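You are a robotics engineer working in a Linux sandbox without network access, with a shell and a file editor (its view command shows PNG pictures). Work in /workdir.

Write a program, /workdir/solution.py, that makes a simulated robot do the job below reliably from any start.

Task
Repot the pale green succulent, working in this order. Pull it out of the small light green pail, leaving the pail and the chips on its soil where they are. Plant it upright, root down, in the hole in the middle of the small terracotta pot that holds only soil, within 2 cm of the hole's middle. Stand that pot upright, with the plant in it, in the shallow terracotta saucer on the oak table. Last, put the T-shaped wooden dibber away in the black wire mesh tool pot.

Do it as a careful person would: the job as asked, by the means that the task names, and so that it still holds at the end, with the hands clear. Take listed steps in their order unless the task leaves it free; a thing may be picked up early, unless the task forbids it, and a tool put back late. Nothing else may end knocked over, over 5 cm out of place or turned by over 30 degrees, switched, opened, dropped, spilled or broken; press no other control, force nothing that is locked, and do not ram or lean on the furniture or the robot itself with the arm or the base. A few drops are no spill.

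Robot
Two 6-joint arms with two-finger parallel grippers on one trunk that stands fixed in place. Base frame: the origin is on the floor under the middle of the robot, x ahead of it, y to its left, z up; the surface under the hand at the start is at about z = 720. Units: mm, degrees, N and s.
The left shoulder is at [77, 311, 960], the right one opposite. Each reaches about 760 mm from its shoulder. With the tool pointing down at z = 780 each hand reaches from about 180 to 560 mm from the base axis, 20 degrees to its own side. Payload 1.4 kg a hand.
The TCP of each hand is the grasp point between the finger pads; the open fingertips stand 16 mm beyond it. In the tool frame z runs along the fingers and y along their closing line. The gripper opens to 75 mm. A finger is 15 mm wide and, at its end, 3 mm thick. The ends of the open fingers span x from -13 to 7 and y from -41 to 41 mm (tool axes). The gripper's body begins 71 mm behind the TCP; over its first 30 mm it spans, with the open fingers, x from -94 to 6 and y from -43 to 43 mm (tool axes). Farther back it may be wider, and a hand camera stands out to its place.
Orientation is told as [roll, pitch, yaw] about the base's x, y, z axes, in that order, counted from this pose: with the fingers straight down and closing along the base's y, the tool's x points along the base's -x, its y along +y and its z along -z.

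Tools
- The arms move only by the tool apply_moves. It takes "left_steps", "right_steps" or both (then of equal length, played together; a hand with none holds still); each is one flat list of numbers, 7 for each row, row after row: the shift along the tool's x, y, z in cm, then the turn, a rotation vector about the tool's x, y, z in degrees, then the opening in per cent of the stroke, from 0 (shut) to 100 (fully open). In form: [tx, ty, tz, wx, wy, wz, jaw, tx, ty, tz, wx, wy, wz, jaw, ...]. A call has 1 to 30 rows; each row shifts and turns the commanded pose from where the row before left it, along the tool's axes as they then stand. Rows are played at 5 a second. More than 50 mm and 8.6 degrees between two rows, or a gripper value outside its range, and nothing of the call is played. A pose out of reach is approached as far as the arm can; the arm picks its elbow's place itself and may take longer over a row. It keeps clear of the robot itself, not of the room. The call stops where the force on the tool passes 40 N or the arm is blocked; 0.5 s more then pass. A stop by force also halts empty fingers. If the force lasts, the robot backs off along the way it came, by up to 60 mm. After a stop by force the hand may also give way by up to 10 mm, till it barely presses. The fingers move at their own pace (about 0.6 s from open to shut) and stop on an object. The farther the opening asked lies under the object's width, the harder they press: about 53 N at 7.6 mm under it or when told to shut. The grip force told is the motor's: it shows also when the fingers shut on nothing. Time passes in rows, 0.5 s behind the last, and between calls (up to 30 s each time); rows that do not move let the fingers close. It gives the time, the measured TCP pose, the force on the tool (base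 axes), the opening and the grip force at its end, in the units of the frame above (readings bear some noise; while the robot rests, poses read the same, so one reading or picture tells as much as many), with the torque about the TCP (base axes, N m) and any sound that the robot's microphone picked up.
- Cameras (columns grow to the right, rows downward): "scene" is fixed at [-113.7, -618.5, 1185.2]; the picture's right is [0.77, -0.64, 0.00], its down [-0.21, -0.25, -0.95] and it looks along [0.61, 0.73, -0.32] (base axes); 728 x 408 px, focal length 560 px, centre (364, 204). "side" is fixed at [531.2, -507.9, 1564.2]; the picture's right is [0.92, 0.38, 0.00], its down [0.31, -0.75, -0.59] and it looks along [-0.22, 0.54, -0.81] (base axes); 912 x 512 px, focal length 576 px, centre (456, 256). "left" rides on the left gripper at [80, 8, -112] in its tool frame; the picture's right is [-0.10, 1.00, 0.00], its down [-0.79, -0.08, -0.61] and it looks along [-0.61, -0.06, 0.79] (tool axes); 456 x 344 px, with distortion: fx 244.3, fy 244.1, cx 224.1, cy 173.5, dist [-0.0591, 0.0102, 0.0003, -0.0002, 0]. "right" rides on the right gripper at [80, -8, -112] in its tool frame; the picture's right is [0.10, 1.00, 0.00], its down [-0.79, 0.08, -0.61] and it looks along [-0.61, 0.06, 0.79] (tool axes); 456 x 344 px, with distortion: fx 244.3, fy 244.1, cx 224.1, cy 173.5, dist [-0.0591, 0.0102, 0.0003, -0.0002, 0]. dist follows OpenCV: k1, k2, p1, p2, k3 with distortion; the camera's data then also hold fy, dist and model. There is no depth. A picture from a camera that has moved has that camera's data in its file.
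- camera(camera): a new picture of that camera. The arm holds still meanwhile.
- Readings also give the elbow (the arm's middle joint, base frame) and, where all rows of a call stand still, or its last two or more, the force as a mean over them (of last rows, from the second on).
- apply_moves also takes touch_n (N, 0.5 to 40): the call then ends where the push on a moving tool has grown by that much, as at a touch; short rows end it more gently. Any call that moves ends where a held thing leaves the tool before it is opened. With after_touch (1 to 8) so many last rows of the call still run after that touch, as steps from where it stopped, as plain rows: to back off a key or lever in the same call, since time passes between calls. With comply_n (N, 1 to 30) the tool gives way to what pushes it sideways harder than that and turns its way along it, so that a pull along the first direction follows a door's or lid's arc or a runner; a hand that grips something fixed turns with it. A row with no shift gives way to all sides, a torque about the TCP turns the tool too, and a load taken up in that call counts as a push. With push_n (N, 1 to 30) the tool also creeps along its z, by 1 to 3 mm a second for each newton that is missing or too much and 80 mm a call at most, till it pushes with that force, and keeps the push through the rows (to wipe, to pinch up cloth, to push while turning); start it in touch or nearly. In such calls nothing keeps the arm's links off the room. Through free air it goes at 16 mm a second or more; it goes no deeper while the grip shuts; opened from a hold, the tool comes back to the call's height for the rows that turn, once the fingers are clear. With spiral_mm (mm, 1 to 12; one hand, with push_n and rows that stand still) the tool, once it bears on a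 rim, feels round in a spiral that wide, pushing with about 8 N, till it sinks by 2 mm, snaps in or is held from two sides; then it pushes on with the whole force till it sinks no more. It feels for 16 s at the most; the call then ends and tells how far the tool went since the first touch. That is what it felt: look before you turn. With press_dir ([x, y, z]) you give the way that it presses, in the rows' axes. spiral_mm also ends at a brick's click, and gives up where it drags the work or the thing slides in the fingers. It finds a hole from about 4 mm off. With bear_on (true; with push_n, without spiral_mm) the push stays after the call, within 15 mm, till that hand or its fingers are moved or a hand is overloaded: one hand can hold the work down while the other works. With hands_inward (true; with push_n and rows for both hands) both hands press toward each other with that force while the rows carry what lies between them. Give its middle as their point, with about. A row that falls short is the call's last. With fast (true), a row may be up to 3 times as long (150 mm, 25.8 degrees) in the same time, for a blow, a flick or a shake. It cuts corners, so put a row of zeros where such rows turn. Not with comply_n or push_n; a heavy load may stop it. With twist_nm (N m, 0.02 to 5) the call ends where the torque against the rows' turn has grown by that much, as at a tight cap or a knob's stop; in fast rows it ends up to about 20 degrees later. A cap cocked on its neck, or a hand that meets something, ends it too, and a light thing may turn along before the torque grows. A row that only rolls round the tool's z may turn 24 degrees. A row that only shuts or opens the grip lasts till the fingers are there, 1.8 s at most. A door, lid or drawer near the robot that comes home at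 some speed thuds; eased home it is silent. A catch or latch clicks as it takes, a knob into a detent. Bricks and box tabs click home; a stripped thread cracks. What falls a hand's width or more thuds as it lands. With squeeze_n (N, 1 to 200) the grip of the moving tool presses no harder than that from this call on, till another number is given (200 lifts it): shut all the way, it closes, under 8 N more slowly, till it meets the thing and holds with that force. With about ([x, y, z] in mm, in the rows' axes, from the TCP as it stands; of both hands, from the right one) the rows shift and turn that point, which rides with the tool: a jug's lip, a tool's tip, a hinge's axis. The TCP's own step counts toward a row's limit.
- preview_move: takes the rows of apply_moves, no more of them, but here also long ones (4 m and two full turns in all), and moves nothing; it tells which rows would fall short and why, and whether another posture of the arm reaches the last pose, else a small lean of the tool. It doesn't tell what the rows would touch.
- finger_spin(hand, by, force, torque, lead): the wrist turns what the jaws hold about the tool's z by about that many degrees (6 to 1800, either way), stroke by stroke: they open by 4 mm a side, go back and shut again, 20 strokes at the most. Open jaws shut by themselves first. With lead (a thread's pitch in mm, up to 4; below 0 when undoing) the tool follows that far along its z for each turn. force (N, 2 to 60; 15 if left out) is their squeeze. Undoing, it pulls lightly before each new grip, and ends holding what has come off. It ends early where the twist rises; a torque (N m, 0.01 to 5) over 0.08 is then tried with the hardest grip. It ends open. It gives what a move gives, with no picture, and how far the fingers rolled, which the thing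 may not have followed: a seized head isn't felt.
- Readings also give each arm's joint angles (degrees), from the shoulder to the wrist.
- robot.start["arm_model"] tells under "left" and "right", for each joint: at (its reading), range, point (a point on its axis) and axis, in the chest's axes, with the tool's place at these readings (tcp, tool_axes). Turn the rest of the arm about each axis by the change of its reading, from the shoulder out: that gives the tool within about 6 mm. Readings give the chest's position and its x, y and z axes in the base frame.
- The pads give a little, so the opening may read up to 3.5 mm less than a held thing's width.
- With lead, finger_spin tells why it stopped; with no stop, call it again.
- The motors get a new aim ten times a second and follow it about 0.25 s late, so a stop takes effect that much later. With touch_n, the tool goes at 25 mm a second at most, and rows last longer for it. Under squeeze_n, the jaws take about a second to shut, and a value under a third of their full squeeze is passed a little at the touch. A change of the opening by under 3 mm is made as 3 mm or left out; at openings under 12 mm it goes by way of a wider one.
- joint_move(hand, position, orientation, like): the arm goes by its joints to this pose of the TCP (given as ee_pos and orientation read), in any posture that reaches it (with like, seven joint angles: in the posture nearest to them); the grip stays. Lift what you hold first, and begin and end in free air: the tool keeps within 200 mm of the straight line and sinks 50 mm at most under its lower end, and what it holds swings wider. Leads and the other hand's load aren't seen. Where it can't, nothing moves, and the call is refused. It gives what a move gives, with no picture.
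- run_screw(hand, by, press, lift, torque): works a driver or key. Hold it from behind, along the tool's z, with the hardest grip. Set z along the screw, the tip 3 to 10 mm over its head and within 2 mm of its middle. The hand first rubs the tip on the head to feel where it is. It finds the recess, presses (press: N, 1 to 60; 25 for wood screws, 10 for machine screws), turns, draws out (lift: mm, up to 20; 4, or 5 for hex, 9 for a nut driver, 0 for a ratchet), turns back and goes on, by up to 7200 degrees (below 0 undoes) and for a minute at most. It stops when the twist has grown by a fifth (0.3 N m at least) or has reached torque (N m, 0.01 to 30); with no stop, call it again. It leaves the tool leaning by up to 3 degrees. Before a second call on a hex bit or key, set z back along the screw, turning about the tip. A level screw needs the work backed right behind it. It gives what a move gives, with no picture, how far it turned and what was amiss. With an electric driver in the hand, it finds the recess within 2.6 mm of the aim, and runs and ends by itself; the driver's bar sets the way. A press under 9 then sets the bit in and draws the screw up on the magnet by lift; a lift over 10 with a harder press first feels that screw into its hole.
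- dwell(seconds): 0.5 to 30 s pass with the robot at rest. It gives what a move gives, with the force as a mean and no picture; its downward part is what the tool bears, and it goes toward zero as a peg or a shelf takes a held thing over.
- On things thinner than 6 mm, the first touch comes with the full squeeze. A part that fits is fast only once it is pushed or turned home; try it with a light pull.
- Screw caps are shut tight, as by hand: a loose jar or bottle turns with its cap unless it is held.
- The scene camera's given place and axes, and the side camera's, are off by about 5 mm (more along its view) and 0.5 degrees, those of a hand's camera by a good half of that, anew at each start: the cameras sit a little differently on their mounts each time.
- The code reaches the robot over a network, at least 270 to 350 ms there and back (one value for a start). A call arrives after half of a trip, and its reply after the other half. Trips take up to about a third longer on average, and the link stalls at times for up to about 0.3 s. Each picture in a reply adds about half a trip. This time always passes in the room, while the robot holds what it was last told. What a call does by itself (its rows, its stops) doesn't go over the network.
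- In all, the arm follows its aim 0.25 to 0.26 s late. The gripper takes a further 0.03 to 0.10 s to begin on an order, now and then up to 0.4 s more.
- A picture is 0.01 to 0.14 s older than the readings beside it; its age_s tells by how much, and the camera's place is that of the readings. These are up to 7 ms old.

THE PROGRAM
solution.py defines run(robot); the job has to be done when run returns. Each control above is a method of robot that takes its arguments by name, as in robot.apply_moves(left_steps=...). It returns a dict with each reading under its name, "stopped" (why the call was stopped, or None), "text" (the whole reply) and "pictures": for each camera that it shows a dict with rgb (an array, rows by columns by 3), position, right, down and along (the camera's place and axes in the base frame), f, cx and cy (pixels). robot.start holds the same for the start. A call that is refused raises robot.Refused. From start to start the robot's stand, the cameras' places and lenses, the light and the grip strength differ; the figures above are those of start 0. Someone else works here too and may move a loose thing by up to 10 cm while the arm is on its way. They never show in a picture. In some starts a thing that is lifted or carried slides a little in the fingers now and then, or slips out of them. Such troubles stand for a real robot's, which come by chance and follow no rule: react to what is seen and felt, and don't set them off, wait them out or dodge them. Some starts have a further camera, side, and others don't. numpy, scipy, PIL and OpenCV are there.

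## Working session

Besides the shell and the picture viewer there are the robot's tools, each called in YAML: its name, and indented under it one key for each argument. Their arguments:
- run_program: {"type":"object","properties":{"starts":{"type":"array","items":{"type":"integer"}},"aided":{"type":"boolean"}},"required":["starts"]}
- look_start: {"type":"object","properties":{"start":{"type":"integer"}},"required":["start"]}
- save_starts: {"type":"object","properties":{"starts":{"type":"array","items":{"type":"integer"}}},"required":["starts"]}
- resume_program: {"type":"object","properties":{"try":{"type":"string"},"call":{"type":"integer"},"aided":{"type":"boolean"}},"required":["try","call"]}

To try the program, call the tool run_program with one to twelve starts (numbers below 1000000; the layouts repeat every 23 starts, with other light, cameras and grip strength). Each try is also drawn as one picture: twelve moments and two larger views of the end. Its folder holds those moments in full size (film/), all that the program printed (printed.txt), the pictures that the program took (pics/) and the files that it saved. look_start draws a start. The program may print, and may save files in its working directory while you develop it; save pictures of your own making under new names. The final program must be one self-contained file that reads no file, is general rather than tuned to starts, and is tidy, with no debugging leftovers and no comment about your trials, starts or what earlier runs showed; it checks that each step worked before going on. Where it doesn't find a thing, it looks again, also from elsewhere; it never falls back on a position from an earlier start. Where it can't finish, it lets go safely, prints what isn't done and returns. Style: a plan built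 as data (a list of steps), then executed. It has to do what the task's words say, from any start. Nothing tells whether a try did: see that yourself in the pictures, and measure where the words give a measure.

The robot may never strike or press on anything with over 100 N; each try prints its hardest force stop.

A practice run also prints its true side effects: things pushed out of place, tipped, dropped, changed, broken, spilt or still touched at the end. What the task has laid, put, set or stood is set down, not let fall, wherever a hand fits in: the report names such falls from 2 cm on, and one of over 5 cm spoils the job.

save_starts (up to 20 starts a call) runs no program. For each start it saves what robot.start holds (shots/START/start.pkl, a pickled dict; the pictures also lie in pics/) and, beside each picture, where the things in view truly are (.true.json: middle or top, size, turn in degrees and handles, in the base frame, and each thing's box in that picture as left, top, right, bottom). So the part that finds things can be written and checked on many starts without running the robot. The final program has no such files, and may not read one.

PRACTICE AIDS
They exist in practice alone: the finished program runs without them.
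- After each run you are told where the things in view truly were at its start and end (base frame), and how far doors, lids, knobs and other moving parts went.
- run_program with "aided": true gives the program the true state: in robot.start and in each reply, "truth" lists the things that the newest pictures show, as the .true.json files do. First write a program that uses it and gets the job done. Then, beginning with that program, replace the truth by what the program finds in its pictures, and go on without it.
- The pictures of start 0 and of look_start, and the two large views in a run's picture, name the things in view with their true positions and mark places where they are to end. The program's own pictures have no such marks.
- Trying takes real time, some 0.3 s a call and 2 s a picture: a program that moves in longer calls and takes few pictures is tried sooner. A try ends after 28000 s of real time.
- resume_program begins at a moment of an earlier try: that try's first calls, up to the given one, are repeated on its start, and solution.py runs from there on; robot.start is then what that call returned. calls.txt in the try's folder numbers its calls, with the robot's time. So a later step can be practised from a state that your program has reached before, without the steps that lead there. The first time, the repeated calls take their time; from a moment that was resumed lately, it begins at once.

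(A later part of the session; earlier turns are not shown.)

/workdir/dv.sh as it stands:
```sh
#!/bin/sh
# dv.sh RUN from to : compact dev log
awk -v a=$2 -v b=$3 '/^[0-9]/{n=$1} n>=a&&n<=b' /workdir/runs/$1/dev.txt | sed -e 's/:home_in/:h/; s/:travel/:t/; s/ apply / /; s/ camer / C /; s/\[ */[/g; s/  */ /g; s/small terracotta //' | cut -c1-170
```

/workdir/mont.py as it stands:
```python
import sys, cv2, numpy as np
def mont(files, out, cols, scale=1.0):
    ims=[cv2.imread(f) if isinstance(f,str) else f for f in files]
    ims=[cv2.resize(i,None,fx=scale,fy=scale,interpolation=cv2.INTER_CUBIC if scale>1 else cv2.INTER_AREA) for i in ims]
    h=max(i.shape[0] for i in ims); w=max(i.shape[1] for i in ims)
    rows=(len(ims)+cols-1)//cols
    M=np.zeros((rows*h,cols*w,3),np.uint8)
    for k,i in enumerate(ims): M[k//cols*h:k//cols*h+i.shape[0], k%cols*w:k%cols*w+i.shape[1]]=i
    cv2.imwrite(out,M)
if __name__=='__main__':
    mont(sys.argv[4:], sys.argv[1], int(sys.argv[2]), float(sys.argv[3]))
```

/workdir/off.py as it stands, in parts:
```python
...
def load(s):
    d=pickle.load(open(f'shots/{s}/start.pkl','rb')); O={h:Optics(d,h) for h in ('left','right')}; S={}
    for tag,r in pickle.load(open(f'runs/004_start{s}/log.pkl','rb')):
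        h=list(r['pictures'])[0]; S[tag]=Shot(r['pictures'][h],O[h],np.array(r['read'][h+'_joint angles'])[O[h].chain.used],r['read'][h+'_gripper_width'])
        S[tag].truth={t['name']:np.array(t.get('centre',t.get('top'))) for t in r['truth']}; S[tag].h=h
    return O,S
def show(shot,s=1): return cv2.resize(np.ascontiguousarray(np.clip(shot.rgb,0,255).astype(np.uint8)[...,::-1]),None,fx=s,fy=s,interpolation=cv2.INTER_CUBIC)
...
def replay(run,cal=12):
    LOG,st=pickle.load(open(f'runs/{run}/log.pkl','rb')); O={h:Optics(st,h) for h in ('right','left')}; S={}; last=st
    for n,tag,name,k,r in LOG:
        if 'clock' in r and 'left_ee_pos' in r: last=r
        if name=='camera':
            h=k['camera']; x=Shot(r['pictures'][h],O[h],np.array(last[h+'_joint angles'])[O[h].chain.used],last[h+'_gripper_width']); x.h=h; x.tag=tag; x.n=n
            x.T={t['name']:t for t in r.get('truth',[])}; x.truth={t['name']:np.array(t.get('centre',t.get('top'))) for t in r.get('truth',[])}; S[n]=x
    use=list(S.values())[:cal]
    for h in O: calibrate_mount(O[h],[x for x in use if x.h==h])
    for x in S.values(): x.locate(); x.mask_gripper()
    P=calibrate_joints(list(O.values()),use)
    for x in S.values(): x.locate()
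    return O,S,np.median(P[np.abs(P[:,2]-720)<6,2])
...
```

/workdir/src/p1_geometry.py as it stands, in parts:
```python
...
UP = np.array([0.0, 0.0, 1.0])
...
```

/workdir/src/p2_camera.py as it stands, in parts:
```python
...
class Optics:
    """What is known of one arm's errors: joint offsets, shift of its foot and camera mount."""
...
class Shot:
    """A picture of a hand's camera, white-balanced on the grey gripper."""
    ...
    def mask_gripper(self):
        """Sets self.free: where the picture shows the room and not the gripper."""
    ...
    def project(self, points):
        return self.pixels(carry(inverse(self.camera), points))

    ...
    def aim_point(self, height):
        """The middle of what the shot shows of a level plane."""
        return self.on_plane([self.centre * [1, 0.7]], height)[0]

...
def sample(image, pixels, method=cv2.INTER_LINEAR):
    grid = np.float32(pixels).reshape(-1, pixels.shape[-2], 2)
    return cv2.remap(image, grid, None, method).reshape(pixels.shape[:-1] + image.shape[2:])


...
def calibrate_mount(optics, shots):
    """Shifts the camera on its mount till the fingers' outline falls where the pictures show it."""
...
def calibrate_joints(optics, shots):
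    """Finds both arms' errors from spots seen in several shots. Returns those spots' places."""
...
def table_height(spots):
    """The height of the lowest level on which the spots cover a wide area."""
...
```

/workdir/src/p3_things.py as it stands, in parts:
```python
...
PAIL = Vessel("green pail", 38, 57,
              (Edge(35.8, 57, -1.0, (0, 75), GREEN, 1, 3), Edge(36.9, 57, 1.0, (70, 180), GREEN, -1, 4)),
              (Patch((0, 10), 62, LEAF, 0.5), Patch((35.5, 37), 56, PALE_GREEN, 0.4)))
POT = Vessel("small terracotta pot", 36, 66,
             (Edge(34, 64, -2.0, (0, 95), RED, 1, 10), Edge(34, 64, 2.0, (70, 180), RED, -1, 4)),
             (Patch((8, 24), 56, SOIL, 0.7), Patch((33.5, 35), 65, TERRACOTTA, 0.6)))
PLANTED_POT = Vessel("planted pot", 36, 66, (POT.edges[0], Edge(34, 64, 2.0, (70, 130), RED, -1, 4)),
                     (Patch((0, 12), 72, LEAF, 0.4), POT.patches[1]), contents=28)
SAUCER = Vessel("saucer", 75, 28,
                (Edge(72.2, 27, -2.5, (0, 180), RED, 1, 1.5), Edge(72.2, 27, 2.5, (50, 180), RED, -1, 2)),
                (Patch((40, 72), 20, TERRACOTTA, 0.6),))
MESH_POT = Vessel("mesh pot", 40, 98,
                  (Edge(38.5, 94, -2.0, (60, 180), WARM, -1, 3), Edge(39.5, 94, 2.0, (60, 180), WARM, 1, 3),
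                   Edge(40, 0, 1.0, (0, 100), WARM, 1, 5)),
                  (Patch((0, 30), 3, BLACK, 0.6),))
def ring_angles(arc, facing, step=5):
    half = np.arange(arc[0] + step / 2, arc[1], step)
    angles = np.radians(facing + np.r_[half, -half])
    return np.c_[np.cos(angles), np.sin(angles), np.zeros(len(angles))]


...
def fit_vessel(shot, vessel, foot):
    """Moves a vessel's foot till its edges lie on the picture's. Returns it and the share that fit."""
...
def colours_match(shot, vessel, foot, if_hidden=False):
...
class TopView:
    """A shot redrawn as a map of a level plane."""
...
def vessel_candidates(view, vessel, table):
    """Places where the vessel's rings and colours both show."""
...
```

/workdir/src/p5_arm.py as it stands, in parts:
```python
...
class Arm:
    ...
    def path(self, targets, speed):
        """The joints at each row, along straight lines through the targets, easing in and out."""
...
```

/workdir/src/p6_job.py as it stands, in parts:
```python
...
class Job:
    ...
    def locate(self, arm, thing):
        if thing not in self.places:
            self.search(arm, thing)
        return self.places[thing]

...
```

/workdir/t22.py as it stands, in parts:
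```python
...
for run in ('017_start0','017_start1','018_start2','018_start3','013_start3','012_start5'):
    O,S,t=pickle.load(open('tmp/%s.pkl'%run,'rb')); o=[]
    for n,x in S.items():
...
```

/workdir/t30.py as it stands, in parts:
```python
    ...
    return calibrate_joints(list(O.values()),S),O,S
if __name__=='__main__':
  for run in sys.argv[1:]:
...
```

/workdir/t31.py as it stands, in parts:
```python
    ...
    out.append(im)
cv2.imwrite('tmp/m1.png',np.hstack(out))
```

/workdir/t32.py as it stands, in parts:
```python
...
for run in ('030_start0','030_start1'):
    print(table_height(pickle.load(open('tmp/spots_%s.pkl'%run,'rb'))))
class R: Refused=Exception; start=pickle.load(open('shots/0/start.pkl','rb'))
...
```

run_program:
  starts: [0,3,6,7,9,12,13,14]
  aided: true

```text
start 0: the program ran to its end; ended at 286 s after 143 calls; force stops 0; side effects: none; picture: runs/032_start0/film.png
truly, at the start (base frame, mm): green pail middle [550.0, 200.0, 752.0], turned -90.0 degrees; pale green succulent middle [547.0, 200.0, 773.0], turned -90.0 degrees; planting hole in the small terracotta pot top [400.0, 0.0, 749.0], turned -90.0 degrees; small terracotta pot middle [400.0, 0.0, 753.0], turned -90.0 degrees; plant saucer middle [340.0, -160.0, 734.0], turned -90.0 degrees; wooden dibber middle [480.0, -127.0, 726.0], turned -90.0 degrees; wire mesh tool pot middle [570.0, -200.0, 769.0], turned -90.0 degrees; white planted pot middle [527.0, 108.0, 784.0], turned -90.0 degrees; round terracotta planter middle [623.0, 17.0, 795.0], turned -90.0 degrees
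truly, at the end (base frame, mm): green pail middle [550.0, 198.0, 752.0], turned -92.0 degrees; pale green succulent middle [333.0, -167.0, 789.0], turned -166.0 degrees; planting hole in the small terracotta pot top [334.0, -163.0, 757.0], turned -105.0 degrees; small terracotta pot middle [334.0, -163.0, 761.0], turned -105.0 degrees; plant saucer middle [340.0, -160.0, 734.0], turned -90.0 degrees; wooden dibber middle [574.0, -198.0, 781.0], turned 3.0 degrees; wire mesh tool pot middle [570.0, -200.0, 769.0], turned -90.0 degrees; leaf brush middle [495.0, -360.0, 725.0], turned -87.0 degrees; bare-root green succulent middle [547.0, -399.0, 727.0], turned -85.0 degrees; coir tuft middle [565.0, 222.0, 771.0], turned 172.0 degrees; white planted pot middle [527.0, 108.0, 784.0], turned -90.0 degrees; red-edged succulent middle [636.0, 203.0, 809.0], turned -90.0 degrees
Setback: the dibber has slipped out of the fingers.
Setback: the dibber has been moved.
The job is done.

start 3: the program ran to its end; ended at 303 s after 160 calls; force stops 0; side effects: none; picture: runs/032_start3/film.png
truly, at the start (base frame, mm): green pail middle [550.0, 200.0, 752.0], turned -90.0 degrees; pale green succulent middle [547.0, 200.0, 773.0], turned -90.0 degrees; planting hole in the small terracotta pot top [400.0, 0.0, 749.0], turned -90.0 degrees; small terracotta pot middle [400.0, 0.0, 753.0], turned -90.0 degrees; plant saucer middle [340.0, -160.0, 734.0], turned -90.0 degrees; wooden dibber middle [480.0, -127.0, 726.0], turned -90.0 degrees; wire mesh tool pot middle [570.0, -200.0, 769.0], turned -90.0 degrees; white planted pot middle [527.0, 108.0, 784.0], turned -90.0 degrees
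truly, at the end (base frame, mm): green pail middle [548.0, 199.0, 752.0], turned -91.0 degrees; pale green succulent middle [402.0, -3.0, 781.0], turned -152.0 degrees; planting hole in the small terracotta pot top [402.0, 1.0, 749.0], turned -85.0 degrees; small terracotta pot middle [402.0, 1.0, 753.0], turned -85.0 degrees; plant saucer middle [340.0, -160.0, 734.0], turned -90.0 degrees; wooden dibber middle [480.0, -127.0, 726.0], turned -90.0 degrees; wire mesh tool pot middle [570.0, -200.0, 769.0], turned -90.0 degrees; leaf brush middle [495.0, -360.0, 725.0], turned -87.0 degrees; withered leaf middle [531.0, 173.0, 771.0], turned 155.0 degrees; bare-root green succulent middle [547.0, -399.0, 727.0], turned -85.0 degrees; coir tuft middle [564.0, 223.0, 771.0], turned 174.0 degrees; bark chip middle [560.0, 171.0, 771.0], turned -128.0 degrees; white planted pot middle [527.0, 108.0, 784.0], turned -90.0 degrees; red-edged succulent middle [636.0, 203.0, 809.0], turned -90.0 degrees
Setback: the left hand doesn't get to its place.
Setback: the pot isn't between the fingers.
Setback: the pot isn't between the fingers.
Setback: the pot isn't between the fingers.
Setback: the pot isn't between the fingers.
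Setback: the pot isn't between the fingers.
Setback: the pot isn't between the fingers.
Setback: the pot isn't between the fingers.
Setback: the pot isn't between the fingers.
Not done: stand the pot in the saucer; put the dibber into the mesh pot.

start 6: the program ran to its end; ended at 442 s after 188 calls; force stops 0; side effects: none; picture: runs/032_start6/film.png
truly, at the start (base frame, mm): green pail middle [550.0, 200.0, 752.0], turned -90.0 degrees; pale green succulent middle [547.0, 200.0, 773.0], turned -90.0 degrees; planting hole in the small terracotta pot top [400.0, 0.0, 749.0], turned -90.0 degrees; small terracotta pot middle [400.0, 0.0, 753.0], turned -90.0 degrees; plant saucer middle [340.0, -160.0, 734.0], turned -90.0 degrees; wooden dibber middle [480.0, -127.0, 726.0], turned -90.0 degrees; wire mesh tool pot middle [570.0, -200.0, 769.0], turned -90.0 degrees; white planted pot middle [527.0, 108.0, 784.0], turned -90.0 degrees; round terracotta planter middle [623.0, 17.0, 795.0], turned -90.0 degrees
truly, at the end (base frame, mm): green pail middle [548.0, 200.0, 752.0], turned -82.0 degrees; pale green succulent middle [332.0, -168.0, 789.0], turned -174.0 degrees; planting hole in the small terracotta pot top [333.0, -164.0, 757.0], turned -105.0 degrees; small terracotta pot middle [333.0, -164.0, 761.0], turned -105.0 degrees; plant saucer middle [340.0, -160.0, 734.0], turned -90.0 degrees; wooden dibber middle [435.0, -168.0, 726.0], turned -98.0 degrees; wire mesh tool pot middle [570.0, -200.0, 769.0], turned -90.0 degrees; leaf brush middle [495.0, -360.0, 725.0], turned -87.0 degrees; bare-root green succulent middle [547.0, -399.0, 727.0], turned -85.0 degrees; white planted pot middle [527.0, 108.0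, 784.0], turned -90.0 degrees; red-edged succulent middle [636.0, 203.0, 809.0], turned -90.0 degrees
Setback: the dibber isn't between the fingers.
Setback: the dibber has been moved.
Setback: the dibber can't be made out from close by.
Setback: the dibber can't be made out from close by.
Setback: the dibber can't be made out from close by.
Setback: the dibber can't be made out from close by.
Setback: the dibber can't be made out from close by.
Setback: the dibber can't be made out from close by.
Not done: put the dibber into the mesh pot.

start 7: the program ran to its end; ended at 242 s after 118 calls; force stops 0; side effects: none; picture: runs/032_start7/film.png
truly, at the start (base frame, mm): green pail middle [500.0, 150.0, 752.0], turned -90.0 degrees; pale green succulent middle [497.0, 149.0, 773.0], turned -90.0 degrees; planting hole in the small terracotta pot top [350.0, -50.0, 749.0], turned -90.0 degrees; small terracotta pot middle [350.0, -50.0, 753.0], turned -90.0 degrees; plant saucer middle [290.0, -210.0, 734.0], turned -90.0 degrees; wooden dibber middle [430.0, -177.0, 726.0], turned -90.0 degrees; wire mesh tool pot middle [520.0, -250.0, 769.0], turned -90.0 degrees; white planted pot middle [477.0, 58.0, 784.0], turned -90.0 degrees; round terracotta planter middle [573.0, -33.0, 795.0], turned -90.0 degrees; dry leaf middle [589.0, -160.0, 722.0], turned -54.0 degrees; leaf brush middle [445.0, -410.0, 725.0], turned -87.0 degrees; coir tuft middle [515.0, 174.0, 771.0], turned 173.0 degrees; pebble middle [551.0, 180.0, 801.0], turned -119.0 degrees; pebble middle [557.0, 121.0, 800.0], turned -43.0 degrees; pebble middle [584.0, 199.0, 800.0], turned -168.0 degrees; bare-root green succulent middle [496.0, -449.0, 727.0], turned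 -85.0 degrees
truly, at the end (base frame, mm): green pail middle [499.0, 149.0, 752.0], turned -89.0 degrees; pale green succulent middle [282.0, -212.0, 788.0], turned 177.0 degrees; planting hole in the small terracotta pot top [284.0, -209.0, 757.0], turned -107.0 degrees; small terracotta pot middle [284.0, -209.0, 761.0], turned -107.0 degrees; plant saucer middle [290.0, -210.0, 734.0], turned -90.0 degrees; wooden dibber middle [524.0, -251.0, 781.0], turned 0.0 degrees; wire mesh tool pot middle [520.0, -250.0, 769.0], turned -90.0 degrees; leaf brush middle [445.0, -410.0, 725.0], turned -87.0 degrees; bare-root green succulent middle [496.0, -449.0, 727.0], turned -85.0 degrees; coir tuft middle [514.0, 173.0, 771.0], turned 173.0 degrees; pebble middle [551.0, 180.0, 801.0], turned -119.0 degrees; pebble middle [584.0, 199.0, 800.0], turned -168.0 degrees; red-edged succulent middle [586.0, 153.0, 809.0], turned -90.0 degrees; pebble middle [557.0, 121.0, 800.0], turned -43.0 degrees; leaf cutting middle [479.0, -550.0, 723.0], turned -73.0 degrees; white planted pot middle [477.0, 58.0, 784.0], turned -90.0 degrees
The job is done.

start 9: the program ran to its end; ended at 244 s after 132 calls; force stops 0; side effects: none; picture: runs/032_start9/film.png
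truly, at the start (base frame, mm): green pail middle [550.0, 200.0, 752.0], turned -90.0 degrees; pale green succulent middle [547.0, 199.0, 773.0], turned -90.0 degrees; planting hole in the small terracotta pot top [400.0, 0.0, 749.0], turned -90.0 degrees; small terracotta pot middle [400.0, 0.0, 753.0], turned -90.0 degrees; plant saucer middle [340.0, -160.0, 734.0], turned -90.0 degrees; wooden dibber middle [480.0, -127.0, 726.0], turned -90.0 degrees; wire mesh tool pot middle [570.0, -200.0, 769.0], turned -90.0 degrees; white planted pot middle [527.0, 108.0, 784.0], turned -90.0 degrees; round terracotta planter middle [624.0, 17.0, 795.0], turned -90.0 degrees
truly, at the end (base frame, mm): green pail middle [548.0, 200.0, 752.0], turned -87.0 degrees; pale green succulent middle [402.0, -3.0, 781.0], turned -156.0 degrees; planting hole in the small terracotta pot top [401.0, 1.0, 749.0], turned -87.0 degrees; small terracotta pot middle [401.0, 1.0, 753.0], turned -87.0 degrees; plant saucer middle [340.0, -160.0, 734.0], turned -90.0 degrees; wooden dibber middle [480.0, -127.0, 726.0], turned -90.0 degrees; wire mesh tool pot middle [570.0, -200.0, 769.0], turned -90.0 degrees; leaf brush middle [495.0, -360.0, 725.0], turned -87.0 degrees; bare-root green succulent middle [546.0, -399.0, 727.0], turned -85.0 degrees; coir tuft middle [562.0, 224.0, 771.0], turned 176.0 degrees; white planted pot middle [527.0, 108.0, 784.0], turned -90.0 degrees; red-edged succulent middle [636.0, 203.0, 809.0], turned -90.0 degrees
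Setback: the pot isn't between the fingers.
Setback: the pot isn't between the fingers.
Setback: the pot isn't between the fingers.
Setback: the pot isn't between the fingers.
Setback: the pot isn't between the fingers.
Setback: the pot isn't between the fingers.
Setback: the pot isn't between the fingers.
Setback: the pot isn't between the fingers.
Not done: stand the pot in the saucer; put the dibber into the mesh pot.

start 12: the program ran to its end; ended at 1201 s after 741 calls; force stops 0; side effects: none; picture: runs/032_start12/film.png
truly, at the start (base frame, mm): green pail middle [500.0, 150.0, 752.0], turned -90.0 degrees; pale green succulent middle [497.0, 149.0, 773.0], turned -90.0 degrees; planting hole in the small terracotta pot top [350.0, -50.0, 749.0], turned -90.0 degrees; small terracotta pot middle [350.0, -50.0, 753.0], turned -90.0 degrees; plant saucer middle [290.0, -210.0, 734.0], turned -90.0 degrees; wooden dibber middle [430.0, -177.0, 726.0], turned -90.0 degrees; wire mesh tool pot middle [520.0, -250.0, 769.0], turned -90.0 degrees; white planted pot middle [477.0, 58.0, 784.0], turned -90.0 degrees; round terracotta planter middle [573.0, -33.0, 795.0], turned -90.0 degrees; lime succulent middle [639.0, 567.0, 893.0], turned -90.0 degrees; dry leaf middle [589.0, -160.0, 722.0], turned -54.0 degrees; black glazed pot middle [640.0, 570.0, 866.0], turned -90.0 degrees; leaf brush middle [445.0, -410.0, 725.0], turned -87.0 degrees; bare-root green succulent middle [496.0, -449.0, 727.0], turned -85.0 degrees
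truly, at the end (base frame, mm): green pail middle [499.0, 149.0, 752.0], turned -84.0 degrees; pale green succulent middle [476.0, 126.0, 783.0], turned -81.0 degrees; planting hole in the small terracotta pot top [360.0, -56.0, 749.0], turned -96.0 degrees; small terracotta pot middle [360.0, -56.0, 753.0], turned -96.0 degrees; plant saucer middle [290.0, -210.0, 734.0], turned -90.0 degrees; wooden dibber middle [430.0, -177.0, 726.0], turned -90.0 degrees; wire mesh tool pot middle [520.0, -250.0, 769.0], turned -90.0 degrees; leaf brush middle [445.0, -410.0, 725.0], turned -87.0 degrees; bare-root green succulent middle [496.0, -449.0, 727.0], turned -85.0 degrees; red-edged succulent middle [586.0, 153.0, 809.0], turned -90.0 degrees; white planted pot middle [477.0, 58.0, 784.0], turned -90.0 degrees; leaf cutting middle [479.0, -550.0, 723.0], turned -73.0 degrees; frilled terracotta pot middle [591.0, 152.0, 767.0], turned -90.0 degrees; bare-root red-tipped succulent middle [591.0, -468.0, 729.0], turned 59.0 degrees; leaf cutting middle [514.0, -586.0, 723.0], turned 7.0 degrees; dry leaf middle [589.0, -160.0, 722.0], turned -54.0 degrees
Setback: the root doesn't find the hole.
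Setback: the left hand doesn't get to its place.
Setback: the root doesn't find the hole.
Setback: the root doesn't find the hole.
Setback: the root doesn't find the hole.
Setback: the root doesn't find the hole.
Setback: the left hand doesn't get to its place.
Setback: the root doesn't find the hole.
Not done: move the succulent from the pail into the small pot; stand the pot in the saucer; put the dibber into the mesh pot.

start 13: the program ran to its end; ended at 376 s after 220 calls; force stops 0; side effects: pale echeveria was dropped, not set down; picture: runs/032_start13/film.png
truly, at the start (base frame, mm): green pail middle [500.0, 200.0, 752.0], turned -90.0 degrees; pale green succulent middle [497.0, 199.0, 773.0], turned -90.0 degrees; planting hole in the small terracotta pot top [350.0, 0.0, 749.0], turned -90.0 degrees; small terracotta pot middle [350.0, 0.0, 753.0], turned -90.0 degrees; plant saucer middle [290.0, -160.0, 734.0], turned -90.0 degrees; wooden dibber middle [430.0, -127.0, 726.0], turned -90.0 degrees; wire mesh tool pot middle [520.0, -200.0, 769.0], turned -90.0 degrees; white planted pot middle [477.0, 108.0, 784.0], turned -90.0 degrees; lime succulent middle [639.0, 617.0, 893.0], turned -90.0 degrees; black glazed pot middle [640.0, 620.0, 866.0], turned -90.0 degrees; round terracotta planter middle [574.0, 17.0, 795.0], turned -90.0 degrees
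truly, at the end (base frame, mm): green pail middle [500.0, 198.0, 752.0], turned -91.0 degrees; pale green succulent middle [354.0, 0.0, 781.0], turned -63.0 degrees; planting hole in the small terracotta pot top [350.0, 0.0, 749.0], turned -90.0 degrees; small terracotta pot middle [350.0, 0.0, 753.0], turned -90.0 degrees; plant saucer middle [290.0, -160.0, 734.0], turned -90.0 degrees; wooden dibber middle [430.0, -127.0, 726.0], turned -90.0 degrees; wire mesh tool pot middle [520.0, -200.0, 769.0], turned -90.0 degrees; leaf brush middle [445.0, -360.0, 725.0], turned -87.0 degrees; bark chip middle [472.0, 198.0, 771.0], turned -98.0 degrees; bark chip middle [503.0, 227.0, 771.0], turned -131.0 degrees; withered leaf middle [482.0, 171.0, 771.0], turned 153.0 degrees; coir tuft middle [515.0, 222.0, 771.0], turned 175.0 degrees; bare-root green succulent middle [496.0, -399.0, 727.0], turned -85.0 degrees; pebble middle [551.0, 230.0, 801.0], turned -119.0 degrees; bark chip middle [525.0, 185.0, 771.0], turned -122.0 degrees; pebble middle [584.0, 249.0, 800.0], turned -168.0 degrees
Setback: the small terracotta pot can't be made out from close by.
Setback: the small terracotta pot can't be made out from close by.
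Setback: the small terracotta pot can't be made out from close by.
Setback: the small terracotta pot is nowhere to be seen.
Setback: the succulent has slipped out of the fingers.
Setback: the green pail is nowhere to be seen.
Setback: the green pail is nowhere to be seen.
Setback: the green pail is nowhere to be seen.
Not done: move the succulent from the pail into the small pot; stand the pot in the saucer; put the dibber into the mesh pot.

start 14: the program ran to its end; ended at 304 s after 160 calls; force stops 0; side effects: none; picture: runs/032_start14/film.png
truly, at the start (base frame, mm): green pail middle [500.0, 150.0, 752.0], turned -90.0 degrees; pale green succulent middle [497.0, 149.0, 773.0], turned -90.0 degrees; planting hole in the small terracotta pot top [350.0, -50.0, 749.0], turned -90.0 degrees; small terracotta pot middle [350.0, -50.0, 753.0], turned -90.0 degrees; plant saucer middle [290.0, -210.0, 734.0], turned -90.0 degrees; wooden dibber middle [430.0, -177.0, 726.0], turned -90.0 degrees; wire mesh tool pot middle [520.0, -250.0, 769.0], turned -90.0 degrees; white planted pot middle [477.0, 58.0, 784.0], turned -90.0 degrees; round terracotta planter middle [573.0, -33.0, 795.0], turned -90.0 degrees; lime succulent middle [639.0, 567.0, 893.0], turned -90.0 degrees; dry leaf middle [589.0, -160.0, 722.0], turned -54.0 degrees; black glazed pot middle [640.0, 570.0, 866.0], turned -90.0 degrees; pebble middle [551.0, 180.0, 801.0], turned -119.0 degrees; leaf brush middle [445.0, -410.0, 725.0], turned -87.0 degrees; red-edged succulent middle [586.0, 153.0, 809.0], turned -90.0 degrees
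truly, at the end (base frame, mm): green pail middle [497.0, 149.0, 752.0], turned -88.0 degrees; pale green succulent middle [280.0, -217.0, 789.0], turned 171.0 degrees; planting hole in the small terracotta pot top [282.0, -214.0, 757.0], turned -109.0 degrees; small terracotta pot middle [282.0, -214.0, 761.0], turned -109.0 degrees; plant saucer middle [290.0, -210.0, 734.0], turned -90.0 degrees; wooden dibber middle [524.0, -251.0, 781.0], turned -1.0 degrees; wire mesh tool pot middle [520.0, -250.0, 769.0], turned -90.0 degrees; leaf brush middle [445.0, -410.0, 725.0], turned -87.0 degrees; bare-root green succulent middle [496.0, -449.0, 727.0], turned -85.0 degrees; pebble middle [551.0, 180.0, 801.0], turned -119.0 degrees; red-edged succulent middle [586.0, 153.0, 809.0], turned -90.0 degrees; leaf cutting middle [479.0, -550.0, 723.0], turned -73.0 degrees; white planted pot middle [477.0, 58.0, 784.0], turned -90.0 degrees; frilled terracotta pot middle [591.0, 152.0, 767.0], turned -90.0 degrees; bare-root red-tipped succulent middle [591.0, -468.0, 729.0], turned 59.0 degrees; lime succulent middle [639.0, 567.0, 893.0], turned -90.0 degrees
Setback: the fingers didn't get a good hold of the dibber.
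The job is done.
```

```bash
cd /workdir; for s in 3 9; do grep -B7 -m1 "isn't between" runs/032_start$s/dev.txt | cut -c1-150; done; echo; ./dv.sh 032_start6 84 112 | grep -v "_g \|lower"; echo; ./dv.sh 032_start13 28 50 | grep -v "_g \|lower"
```

```text
99 take_pot:home_in:shoot camer r
   spot planted pot [403.6   5.8 717.8]
   glide to [401.4   3.8 777.8]
100 take_pot:_g apply r t187 [389.9  -7.4 778.7] w75.1 f[-5 -3  1]
101 take_pot:_g apply r t189 [402.3   4.  778.1] w75.1 f[-4 -4  0]
102 take_pot:shoot camer r
   spot planted pot None
   TROUBLE the pot isn't between the fingers
71 take_pot:home_in:shoot camer r
   spot planted pot [396.2  -1.8 720.5]
   glide to [393.9  -3.7 780.5]
72 take_pot:_g apply r t134 [382.2 -14.9 782.1] w74.7 f[-4 -2  1]
73 take_pot:_g apply r t137 [393.5  -5.4 779.6] w74.7 f[-4 -3  2]
74 take_pot:shoot camer r plant(402,-3,781,0,-156.0) pot(401,1,753,0,-86.0)
   spot planted pot None
   TROUBLE the pot isn't between the fingers

84 take_pot:move r t161 [394.5 -3.5 817. ] w69.8 f[0 -1 -4]
85 stand_pot:h:t:move r t164 [329.5 -162.6 823.6] w69.8 f[4 2 -3]
86 stand_pot:h:shoot C r plant(328,-166,825,1,-174.0) pot(329,-162,798,1,-104.0)
 spot saucer [338.2 -159.7 719.3]
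87 stand_pot:move r t167 [333.1 -163.4 794.6] w69.8 f[0 0 -1]
92 stand_pot:shoot C r plant(332,-167,789,1,-175.0) pot(333,-163,761,1,-105.0)
 spot saucer [336.1 -160.2 719.3]
93 stand_pot:release r t175 [333.1 -163.5 787.2] w69.8 f[0 0 0]
94 stand_pot:release r t176 [333.1 -163.3 787.2] w74.9 f[0 -1 0]
95 stand_pot:shift r t179 [307. -177. 801.5] w74.9 f[2 1 -2]
96 stands_in_saucer:t:move r t182 [307.2 -172.7 910.4] w74.9 f[-1 -1 -2]
97 stands_in_saucer:shoot C r plant(332,-168,789,0,-174.0) pot(333,-164,761,0,-105.0)
 spot saucer [336. -159.1 719.3]
 spot planted pot [330.9 -162.6 727.3]
 choose 1 room 19
98 take_dibber:h:t:move r t190 [474.1 -161.1 806.8] w74.9 f[-2 0 3]
99 take_dibber:h:t:move r t191 [474.1 -161.1 806. ] w74.9 f[0 0 1]
100 take_dibber:h:shoot C r
 spot dibber [481.6 -191.2 726.3]
101 take_dibber:set_jaw r t194 [474. -160.9 805.9] w27.1 f[0 0 1]
 glide to [478.1 -161.7 743.3]
110 take_dibber:shoot C r dib(435,-168,726,1,-98.0)
 shows False
 TROUBLE the dibber isn't between the fingers
111 back_off:shift r t217 [468.6 -174.5 774.2] w27.1 f[4 0 -2]
 choose 1 room 24
112 take_dibber:h:t:move r t219 [479.8 -160.9 806.4] w74.9 f[0 0 -3]

28 pull_plant:h:t:move l t59 [487.2 206.5 857.2] w75.0 f[0 0 2]
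29 pull_plant:h:shoot C l
 spot green pail [497.2 199.1 719.5]
 rosette (array([-4.1, 0.8]), 25)
30 pull_plant:h:t:move l t62 [491.8 200.2 820.8] w45.9 f[5 -1 -1]
31 pull_plant:h:shoot C l
 spot green pail [497.8 198. 719.5]
 glide to [490.1 197.5 797.8]
34 pull_plant:grip l t68 [490.7 198. 799.4] w45.9 f[2 0 -1]
35 pull_plant:grip l t71 [491.9 198.4 800.2] w22.0 f[-3 0 -1]
36 pull_plant:grip l t72 [491.9 198.5 800.2] w22.0 f[-3 2 0]
37 pull_plant:shift l t76 [490.4 198.5 839.6] w22.3 f[0 1 -2] SOUND heard: pop
38 plant:h:t:move l t82 [348.2 -2. 850.9] w22.3 f[-1 2 2]
39 plant:h:shoot C l pail(500,198,752,0,-91.0) plant(350,-3,823,1,-157.0)
 spot pot None
40 plant:h:search:t:move l t85 [311.2 33.5 930. ] w22.3 f[-3 3 -1]
41 plant:h:search:shoot C l plant(306,37,902,16,-157.0)
 spot pot None
42 plant:h:search:t:move l t88 [358.3 105.8 929.8] w22.3 f[6 -5 1]
43 plant:h:search:shoot C l plant(352,107,902,15,-144.0)
 spot pot None
44 plant:h:search:t:move l t91 [239.5 -4.3 929.7] w22.3 f[-1 4 -2]
45 plant:h:search:shoot C l plant(236,0,901,16,-169.0)
 spot pot [347.1 0.5 719.5]
46 plant:h:t:move l t94 [350.4 -0.4 852.9] w22.3 f[0 1 2]
47 plant:h:shoot C l plant(350,-3,824,1,-156.0)
 spot pot None
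48 plant:h:search:t:move l t98 [310.6 38. 927.9] w22.3 f[-2 3 0]
49 plant:h:search:shoot C l plant(306,41,900,15,-156.0)
 spot pot None
50 plant:h:search:t:move l t100 [357.5 107.8 930.2] w22.3 f[1 -3 0]
```

```bash
cd /workdir && ./dv.sh 032_start12 28 100 | grep -v "_g l" | cut -c1-120 | awk '!/lower/ || NR%2==0' | head -70; echo; grep -B8 -A22 -m1 "has slipped" runs/032_start0/dev.txt | grep -v "_g \|lower" | cut -c1-170
```

```text
28 pull_plant:h:t:move l t59 [483.3 159.1 866.1] w74.9 f[0 0 2]
29 pull_plant:h:shoot C l
 spot green pail [490.6 149.3 726.7]
 rosette (array([-3.7, 0.4]), 25)
30 pull_plant:h:t:move l t62 [486.3 150.8 827.3] w45.8 f[5 -1 -1]
31 pull_plant:h:shoot C l
 spot green pail [487.8 144.1 726.7]
 glide to [489.1 146.2 796.5]
34 pull_plant:grip l t69 [488.5 145.6 797.9] w45.8 f[0 1 -1]
35 pull_plant:grip l t73 [490. 147.4 799. ] w22.4 f[1 -1 0] SOUND heard: pop
36 pull_plant:grip l t74 [489.9 147.4 799. ] w22.4 f[2 0 1]
37 pull_plant:shift l t78 [490.7 146.4 837.7] w22.4 f[1 1 -2]
38 plant:h:t:move l t83 [353.5 -43. 859.6] w22.4 f[1 0 2]
39 plant:h:shoot C l pail(499,149,752,0,-84.0) plant(356,-43,831,2,-160.0)
 spot pot [342.6 -49.4 726.7]
40 plant:h:t:move l t86 [346.9 -48.8 847.9] w22.4 f[2 0 1]
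41 plant:h:shoot C l plant(350,-48,819,2,-161.0)
 spot pot [341.8 -49.3 726.7]
 root [0. 2. 0.]
 glide to [343.4 -50.9 834.7]
45 plant:lower l t93 [343. -51.3 828.4] w22.4 f[1 0 2]
47 plant:lower l t96 [346.7 -56.6 825.7] w22.0 f[0 -1 3]
48 plant:shift l t98 [347.3 -57.5 837.2] w22.0 f[1 0 -2]
49 plant:h:t:move l t100 [345.8 -52. 854.2] w22.0 f[0 0 -2]
50 plant:h:shoot C l plant(345,-50,826,12,-163.0)
 spot pot [343.4 -49.2 726.7]
51 plant:h:t:move l t102 [344.9 -51.1 840.5] w22.0 f[-1 0 1]
52 plant:h:shoot C l plant(345,-49,813,12,-163.0)
 spot pot [342.8 -48.1 726.7]
 root [-9. 0.5 0. ]
 glide to [349.7 -57.1 827.6]
58 plant:lower l t113 [349.7 -57.4 825.2] w22.0 f[0 2 2]
60 plant:lower l t117 [353.1 -62.2 821.3] w22.0 f[-1 -1 2]
62 plant:shift l t120 [355.2 -64.1 833.2] w22.0 f[0 0 -3]
63 plant:h:t:move l t122 [352.1 -58.5 849.7] w22.0 f[0 1 -3]
64 plant:h:shoot C l plant(350,-53,824,25,-165.0)
 spot pot [343.4 -48.8 726.7]
65 plant:h:t:move l t125 [349.4 -57.3 834. ] w22.0 f[0 0 1]
66 plant:h:shoot C l plant(348,-52,809,25,-164.0)
 spot pot [342.7 -48.6 726.7]
 root [-9. 0.5 0. ]
 glide to [357.9 -64.8 821.8]
76 plant:lower l t144 [356.5 -64.8 813.5] w22.0 f[0 1 1]
78 plant:lower l t147 [356.2 -66.2 812.4] w22.0 f[-1 2 5]
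79 plant:shift l t148 [358.7 -67.3 824.3] w22.0 f[0 0 -3]
80 plant:h:t:move l t150 [354. -63.5 839. ] w22.0 f[2 0 -2]
81 plant:h:shoot C l plant(353,-57,814,27,-165.0)
 spot pot [342.2 -50. 726.7]
82 plant:h:t:move l t152 [353.1 -66.7 827.4] w22.0 f[2 -2 1]
83 plant:h:shoot C l plant(353,-60,803,27,-165.0)
 spot pot [341.3 -49.7 726.7]
 root [-9. 0.5 0. ]
 glide to [360.3 -70.6 814.4]
92 plant:lower l t170 [359.2 -69.2 813.4] w21.7 f[0 -1 2]
94 plant:shift l t173 [361.7 -72.2 829. ] w21.7 f[0 -1 -2]
95 plant:h:t:move l t175 [359.3 -76. 843.1] w21.7 f[1 0 -2]
96 plant:h:shoot C l plant(358,-68,819,32,-165.0)
 spot pot [342.1 -50.3 726.7]
97 plant:h:t:move l t178 [360. -73.8 825.9] w21.7 f[0 0 0]
98 plant:h:shoot C l plant(357,-67,803,33,-165.0)
 spot pot [343.2 -48.4 726.7]
 root [-0.5 0. 0. ]
 glide to [359.5 -69.7 815.2]

109 take_dibber:grip apply r t211 [ 478.4 -157.9  741.5] w27.4 f[-1  0  0]
110 take_dibber:grip apply r t214 [ 478.5 -157.7  741.7] w7.2 f[-1 -1  0]
111 take_dibber:grip apply r t215 [ 478.7 -157.6  741.9] w7.2 f[ 0 -1  0]
112 take_dibber:shift apply r t217 [ 477.6 -158.3  781.1] w0.0 f[-2 -1 -3] STOP stopped in row 6 (right hand): the held thing left the tool; the commanded pose is now the
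113 take_dibber:shift joint r t218 [ 477.6 -158.4  780.7] w0.0 f[0 0 0]
   TROUBLE the dibber has slipped out of the fingers
114 back_off:shift apply r t220 [ 468.  -171.4  810.5] w0.0 f[ 3  0 -2]
   choose 1 room 22
115 take_dibber:home_in:travel:move apply r t222 [ 472.9 -159.   807. ] w74.9 f[-4 -1  0]
116 take_dibber:home_in:shoot camer r dib(486,-106,726,1,-100.0)
   spot dibber [ 472.5 -164.   729.4]
   TROUBLE the dibber has been moved
117 back_off:shift apply r t225 [ 464.2 -171.9  837.9] w74.9 f[ 4  1 -2]
   choose 0 room 10
118 take_dibber:home_in:travel:move apply r t229 [ 477.9 -134.8  807.8] w74.9 f[ 0 -1  2]
119 take_dibber:home_in:shoot camer r
   spot dibber [ 472.4 -163.9  729.4]
120 take_dibber:set_jaw apply r t231 [ 477.1 -134.8  806.6] w27.4 f[-1 -1  1]
   glide to [ 477.5 -134.8  746.8]
123 take_dibber:shoot camer r
   shows True
128 take_dibber:grip apply r t246 [ 478.5 -134.9  737.6] w27.4 f[-2  0  1]
```

```bash
cd /workdir && cat > cache.py <<'E'
from off import *
import os
from multiprocessing import Pool
def rep(run):
    f='tmp/%s.pkl'%run
    if os.path.exists(f): return
    LOG,st=pickle.load(open(f'runs/{run}/log.pkl','rb')); O={h:Optics(st,h) for h in ('right','left')}; S={}; last=st
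    for n,tag,name,k,r in LOG[:260]:
        if 'clock' in r and 'left_ee_pos' in r: last=r
        if name=='camera':
            h=k['camera']; x=Shot(r['pictures'][h],O[h],np.array(last[h+'_joint angles'])[O[h].chain.used],last[h+'_gripper_width']); x.h=h; x.tag=tag; x.n=n
            x.T={t['name']:t for t in r.get('truth',[])}; S[n]=x
    use=[x for x in S.values() if 'survey' in x.tag and x.n+2 not in [y.n for y in S.values() if np.linalg.norm(y.eye-x.eye)<15]]
    for h in O: calibrate_mount(O[h],[x for x in use if x.h==h])
    for x in S.values(): x.locate(); x.mask_gripper()
    P=calibrate_joints(list(O.values()),use)
    for x in S.values(): x.locate()
    pickle.dump(P,open('tmp/spots_%s.pkl'%run,'wb')); pickle.dump((O,S,table_height(P)),open(f,'wb'))
def get(run): rep(run); return pickle.load(open('tmp/%s.pkl'%run,'rb'))
def sheet(items,cols=3):
    out=[]
    for run,ns in items:
        O,S,t=get(run)
        for n in ns:
            im=show(S[n]); cv2.putText(im,'%s %d'%(run,n),(5,15),0,.5,(0,255,255)); out.append(im)
    if os.path.exists('tmp/m1.png'): os.remove('tmp/m1.png')
    mont(out,'tmp/m1.png',cols)
if __name__=='__main__':
    with Pool(4) as p: p.map(rep,[os.path.basename(d) for a in sys.argv[1:] for d in glob.glob('runs/%s*'%a)])
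E
rm -f tmp/031_*.pkl tmp/030_start?.pkl; nproc; time python cache.py 030 031 032; ./dv.sh 032_start6 112 126 | grep -A1 " C r" | grep -v "^--"; python -c "
from cache import *
sheet([('032_start13',(39,41,43)),('032_start3',(102,)),('032_start9',(74,)),('032_start12',(41,66))])"
```

```text
2
113 take_dibber:h:shoot C r
 spot dibber None
115 take_dibber:h:search:shoot C r
 spot dibber [425.9 -229.6 726.3]
117 take_dibber:h:shoot C r
 spot dibber None
119 take_dibber:h:search:shoot C r
 spot dibber [424.5 -229.3 726.3]
121 take_dibber:h:shoot C r
 spot dibber None
123 take_dibber:h:search:shoot C r
 spot dibber [425. -229.1 726.3]
125 take_dibber:h:shoot C r
 spot dibber None
real	0m32.865s
user	0m58.149s
sys	0m5.529s
```

View /workdir/tmp/m1.png

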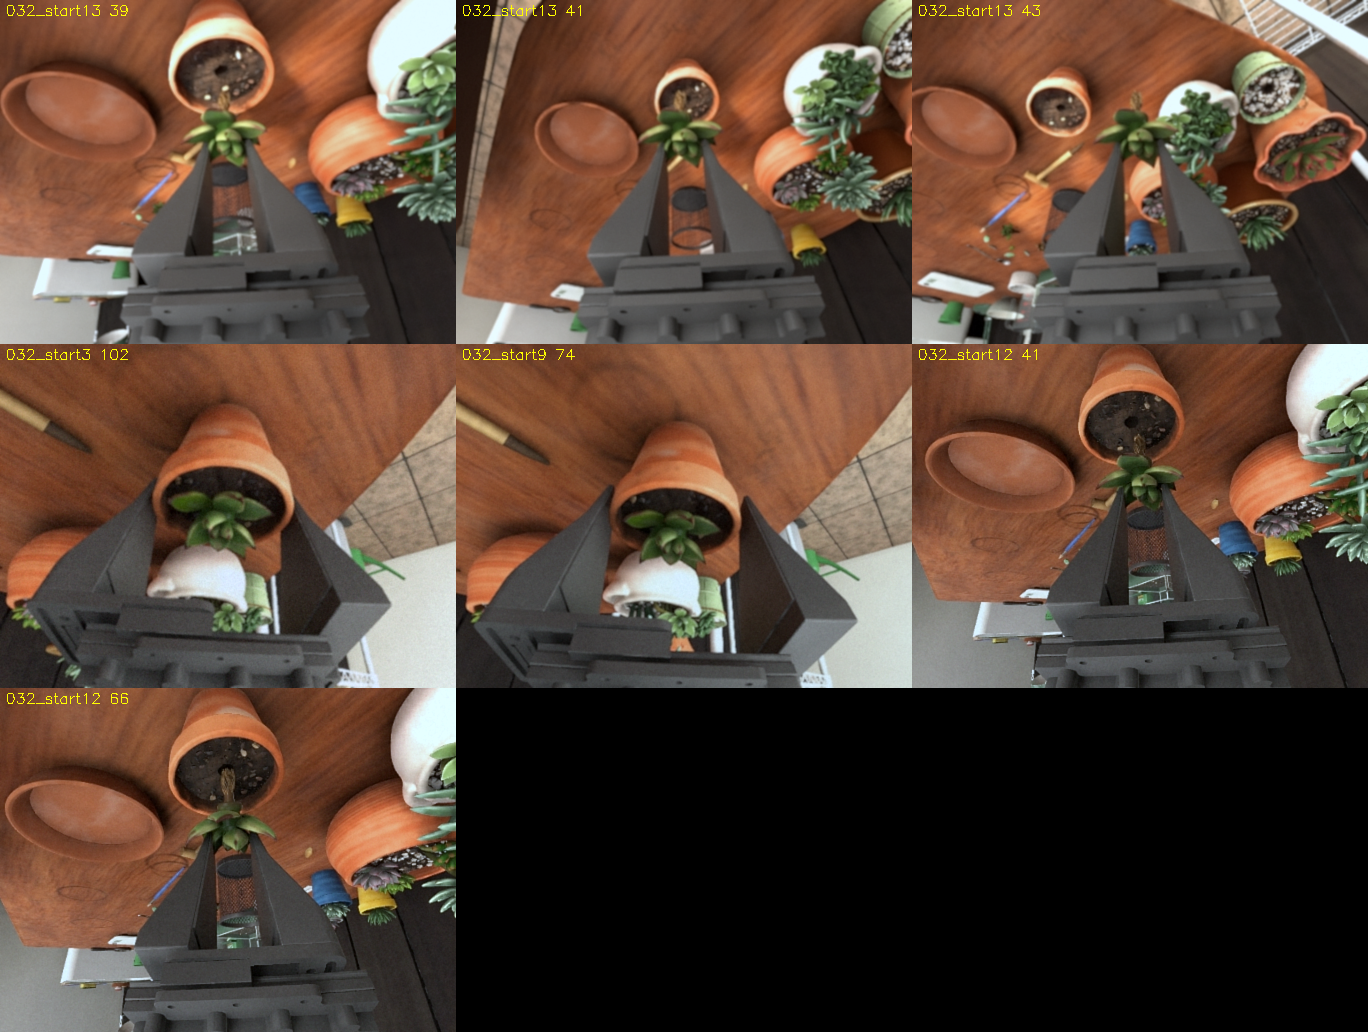

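```bash
cd /workdir && cat > t34.py <<'E'
from cache import *
import re
runs=sorted(os.path.basename(d) for a in sys.argv[1:] for d in glob.glob('runs/%s*'%a))
def raw(shot,v,t):
    view=TopView(shot,shot.aim_point(t),1.1*(shot.eye[2]-t),2.5); best=None
    for g in vessel_candidates(view,v,t):
        f,fit=fit_vessel(shot,v,g)
        if abs(f[2]-t)<20 and fit>(best[1] if best else .55) and colours_match(shot,v,f): best=f,fit
    return best
for run in runs:
    O,S,t=get(run); z={}
    for x in S.values():
        if 'survey' in x.tag:
            for v in (PAIL,POT,SAUCER,MESH_POT):
                b=raw(x,v,t)
                if b: z.setdefault(v.name[:4],[]).append(b[0][2])
    close=[]
    for tag,v in (('pull_plant:home',PAIL),('plant:home',POT),('take_pot:home',PLANTED_POT)):
        xs=[x for x in S.values() if x.tag.startswith(tag) and 'search' not in x.tag][:2]
        close.append([(lambda b:b[0][2]-720 if b else np.nan)(raw(x,v,t)) for x in xs]+[np.nan]*(2-len(xs)))
    allz=np.concatenate(list(z.values()))
    print(run,'spots %.1f'%(t-720),'vessels %.1f'%(np.median(allz)-720),{k:'%d:%.1f'%(len(v),np.median(v)-720) for k,v in z.items()},np.array(close).ravel())
O,S,t=get('032_start13'); x=S[39]; f=raw(S[45],POT,t)[0]; f,fit=fit_vessel(x,POT,f); print(f,fit)
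px=x.project(f+34*ring_angles((0,180),0,20)+65*UP); print(sample(x.rgb,px).round().astype(int).tolist(),x.rgb.max((0,1)))
E
python t34.py 030 031 032
```

```text
030_start0 spots 1.6 vessels -0.1 {'smal': '10:0.2', 'sauc': '10:0.8', 'mesh': '8:-3.1', 'gree': '8:1.6'} [  1.5   1.2  -1.1  -0.4   1.9   2.0]
030_start1 spots 1.1 vessels 0.4 {'gree': '10:0.8', 'smal': '10:0.7', 'sauc': '7:0.4', 'mesh': '7:-1.4'} [  nan   nan   nan   nan   nan   nan]
031_start0 spots 1.6 vessels 0.1 {'smal': '10:0.4', 'sauc': '10:1.1', 'mesh': '8:-3.4', 'gree': '8:2.2'} [  0.7   1.7  -0.3   0.5   nan   nan]
031_start1 spots 2.0 vessels 0.2 {'gree': '10:2.6', 'smal': '11:0.2', 'sauc': '7:-4.8', 'mesh': '7:-1.2'} [  0.1   1.1  -0.5   0.5   1.1   0.0]
031_start6 spots 0.1 vessels 0.7 {'gree': '7:4.6', 'smal': '10:1.1', 'sauc': '10:0.0', 'mesh': '10:-1.7'} [  1.6   1.3   0.2   0.7   2.2   1.7]
032_start0 spots 2.4 vessels -0.3 {'smal': '10:-0.1', 'sauc': '10:0.1', 'mesh': '8:-3.1', 'gree': '8:1.4'} [  0.8   0.9  -0.8  -0.7   1.9   1.4]
032_start12 spots 6.7 vessels 0.8 {'gree': '10:1.8', 'smal': '10:1.5', 'sauc': '9:0.8', 'mesh': '8:-0.9'} [  0.9   1.3   1.4   2.2   nan   nan]
032_start13 spots -0.5 vessels -0.0 {'sauc': '9:-0.1', 'mesh': '7:-0.6', 'gree': '9:2.6', 'smal': '1:-0.8'} [  1.4   2.4   nan   nan   nan   nan]
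032_start14 spots -0.5 vessels 0.0 {'gree': '10:3.0', 'smal': '10:0.8', 'sauc': '8:-1.6', 'mesh': '8:-2.9'} [  2.0   2.0   0.9   1.9   2.0   0.9]
032_start3 spots -2.2 vessels 0.2 {'gree': '7:4.0', 'smal': '10:1.2', 'sauc': '10:1.1', 'mesh': '9:-2.0'} [ -0.5   0.5   0.7   1.2   2.6   2.2]
032_start6 spots -0.7 vessels 0.7 {'gree': '7:5.2', 'smal': '10:0.9', 'sauc': '10:0.2', 'mesh': '10:-1.7'} [  1.4   1.6   0.1   0.7   2.2   1.7]
032_start7 spots 2.3 vessels -0.5 {'gree': '9:3.3', 'smal': '11:0.3', 'sauc': '7:-4.8', 'mesh': '8:-2.8'} [  0.9   1.5  -0.3   0.8   2.5   0.5]
032_start9 spots 0.5 vessels -1.0 {'gree': '7:0.9', 'smal': '9:-0.4', 'sauc': '10:1.1', 'mesh': '9:-3.6'} [ -1.1   2.0   0.9   2.3   0.0   0.4]
[346.3  -1.4 720.8] 0.8414634146341463
[[227, 152, 105], [230, 153, 99], [230, 162, 109], [230, 153, 101], [230, 168, 118], [229, 178, 134], [230, 214, 178], [230, 233, 201], [230, 240, 213], [188, 108, 67], [213, 146, 102], [97, 117, 63], [95, 117, 71], [229, 175, 131], [230, 160, 114], [230, 181, 140], [230, 222, 186], [230, 248, 224]] [230.4 252.9 288.1]
```

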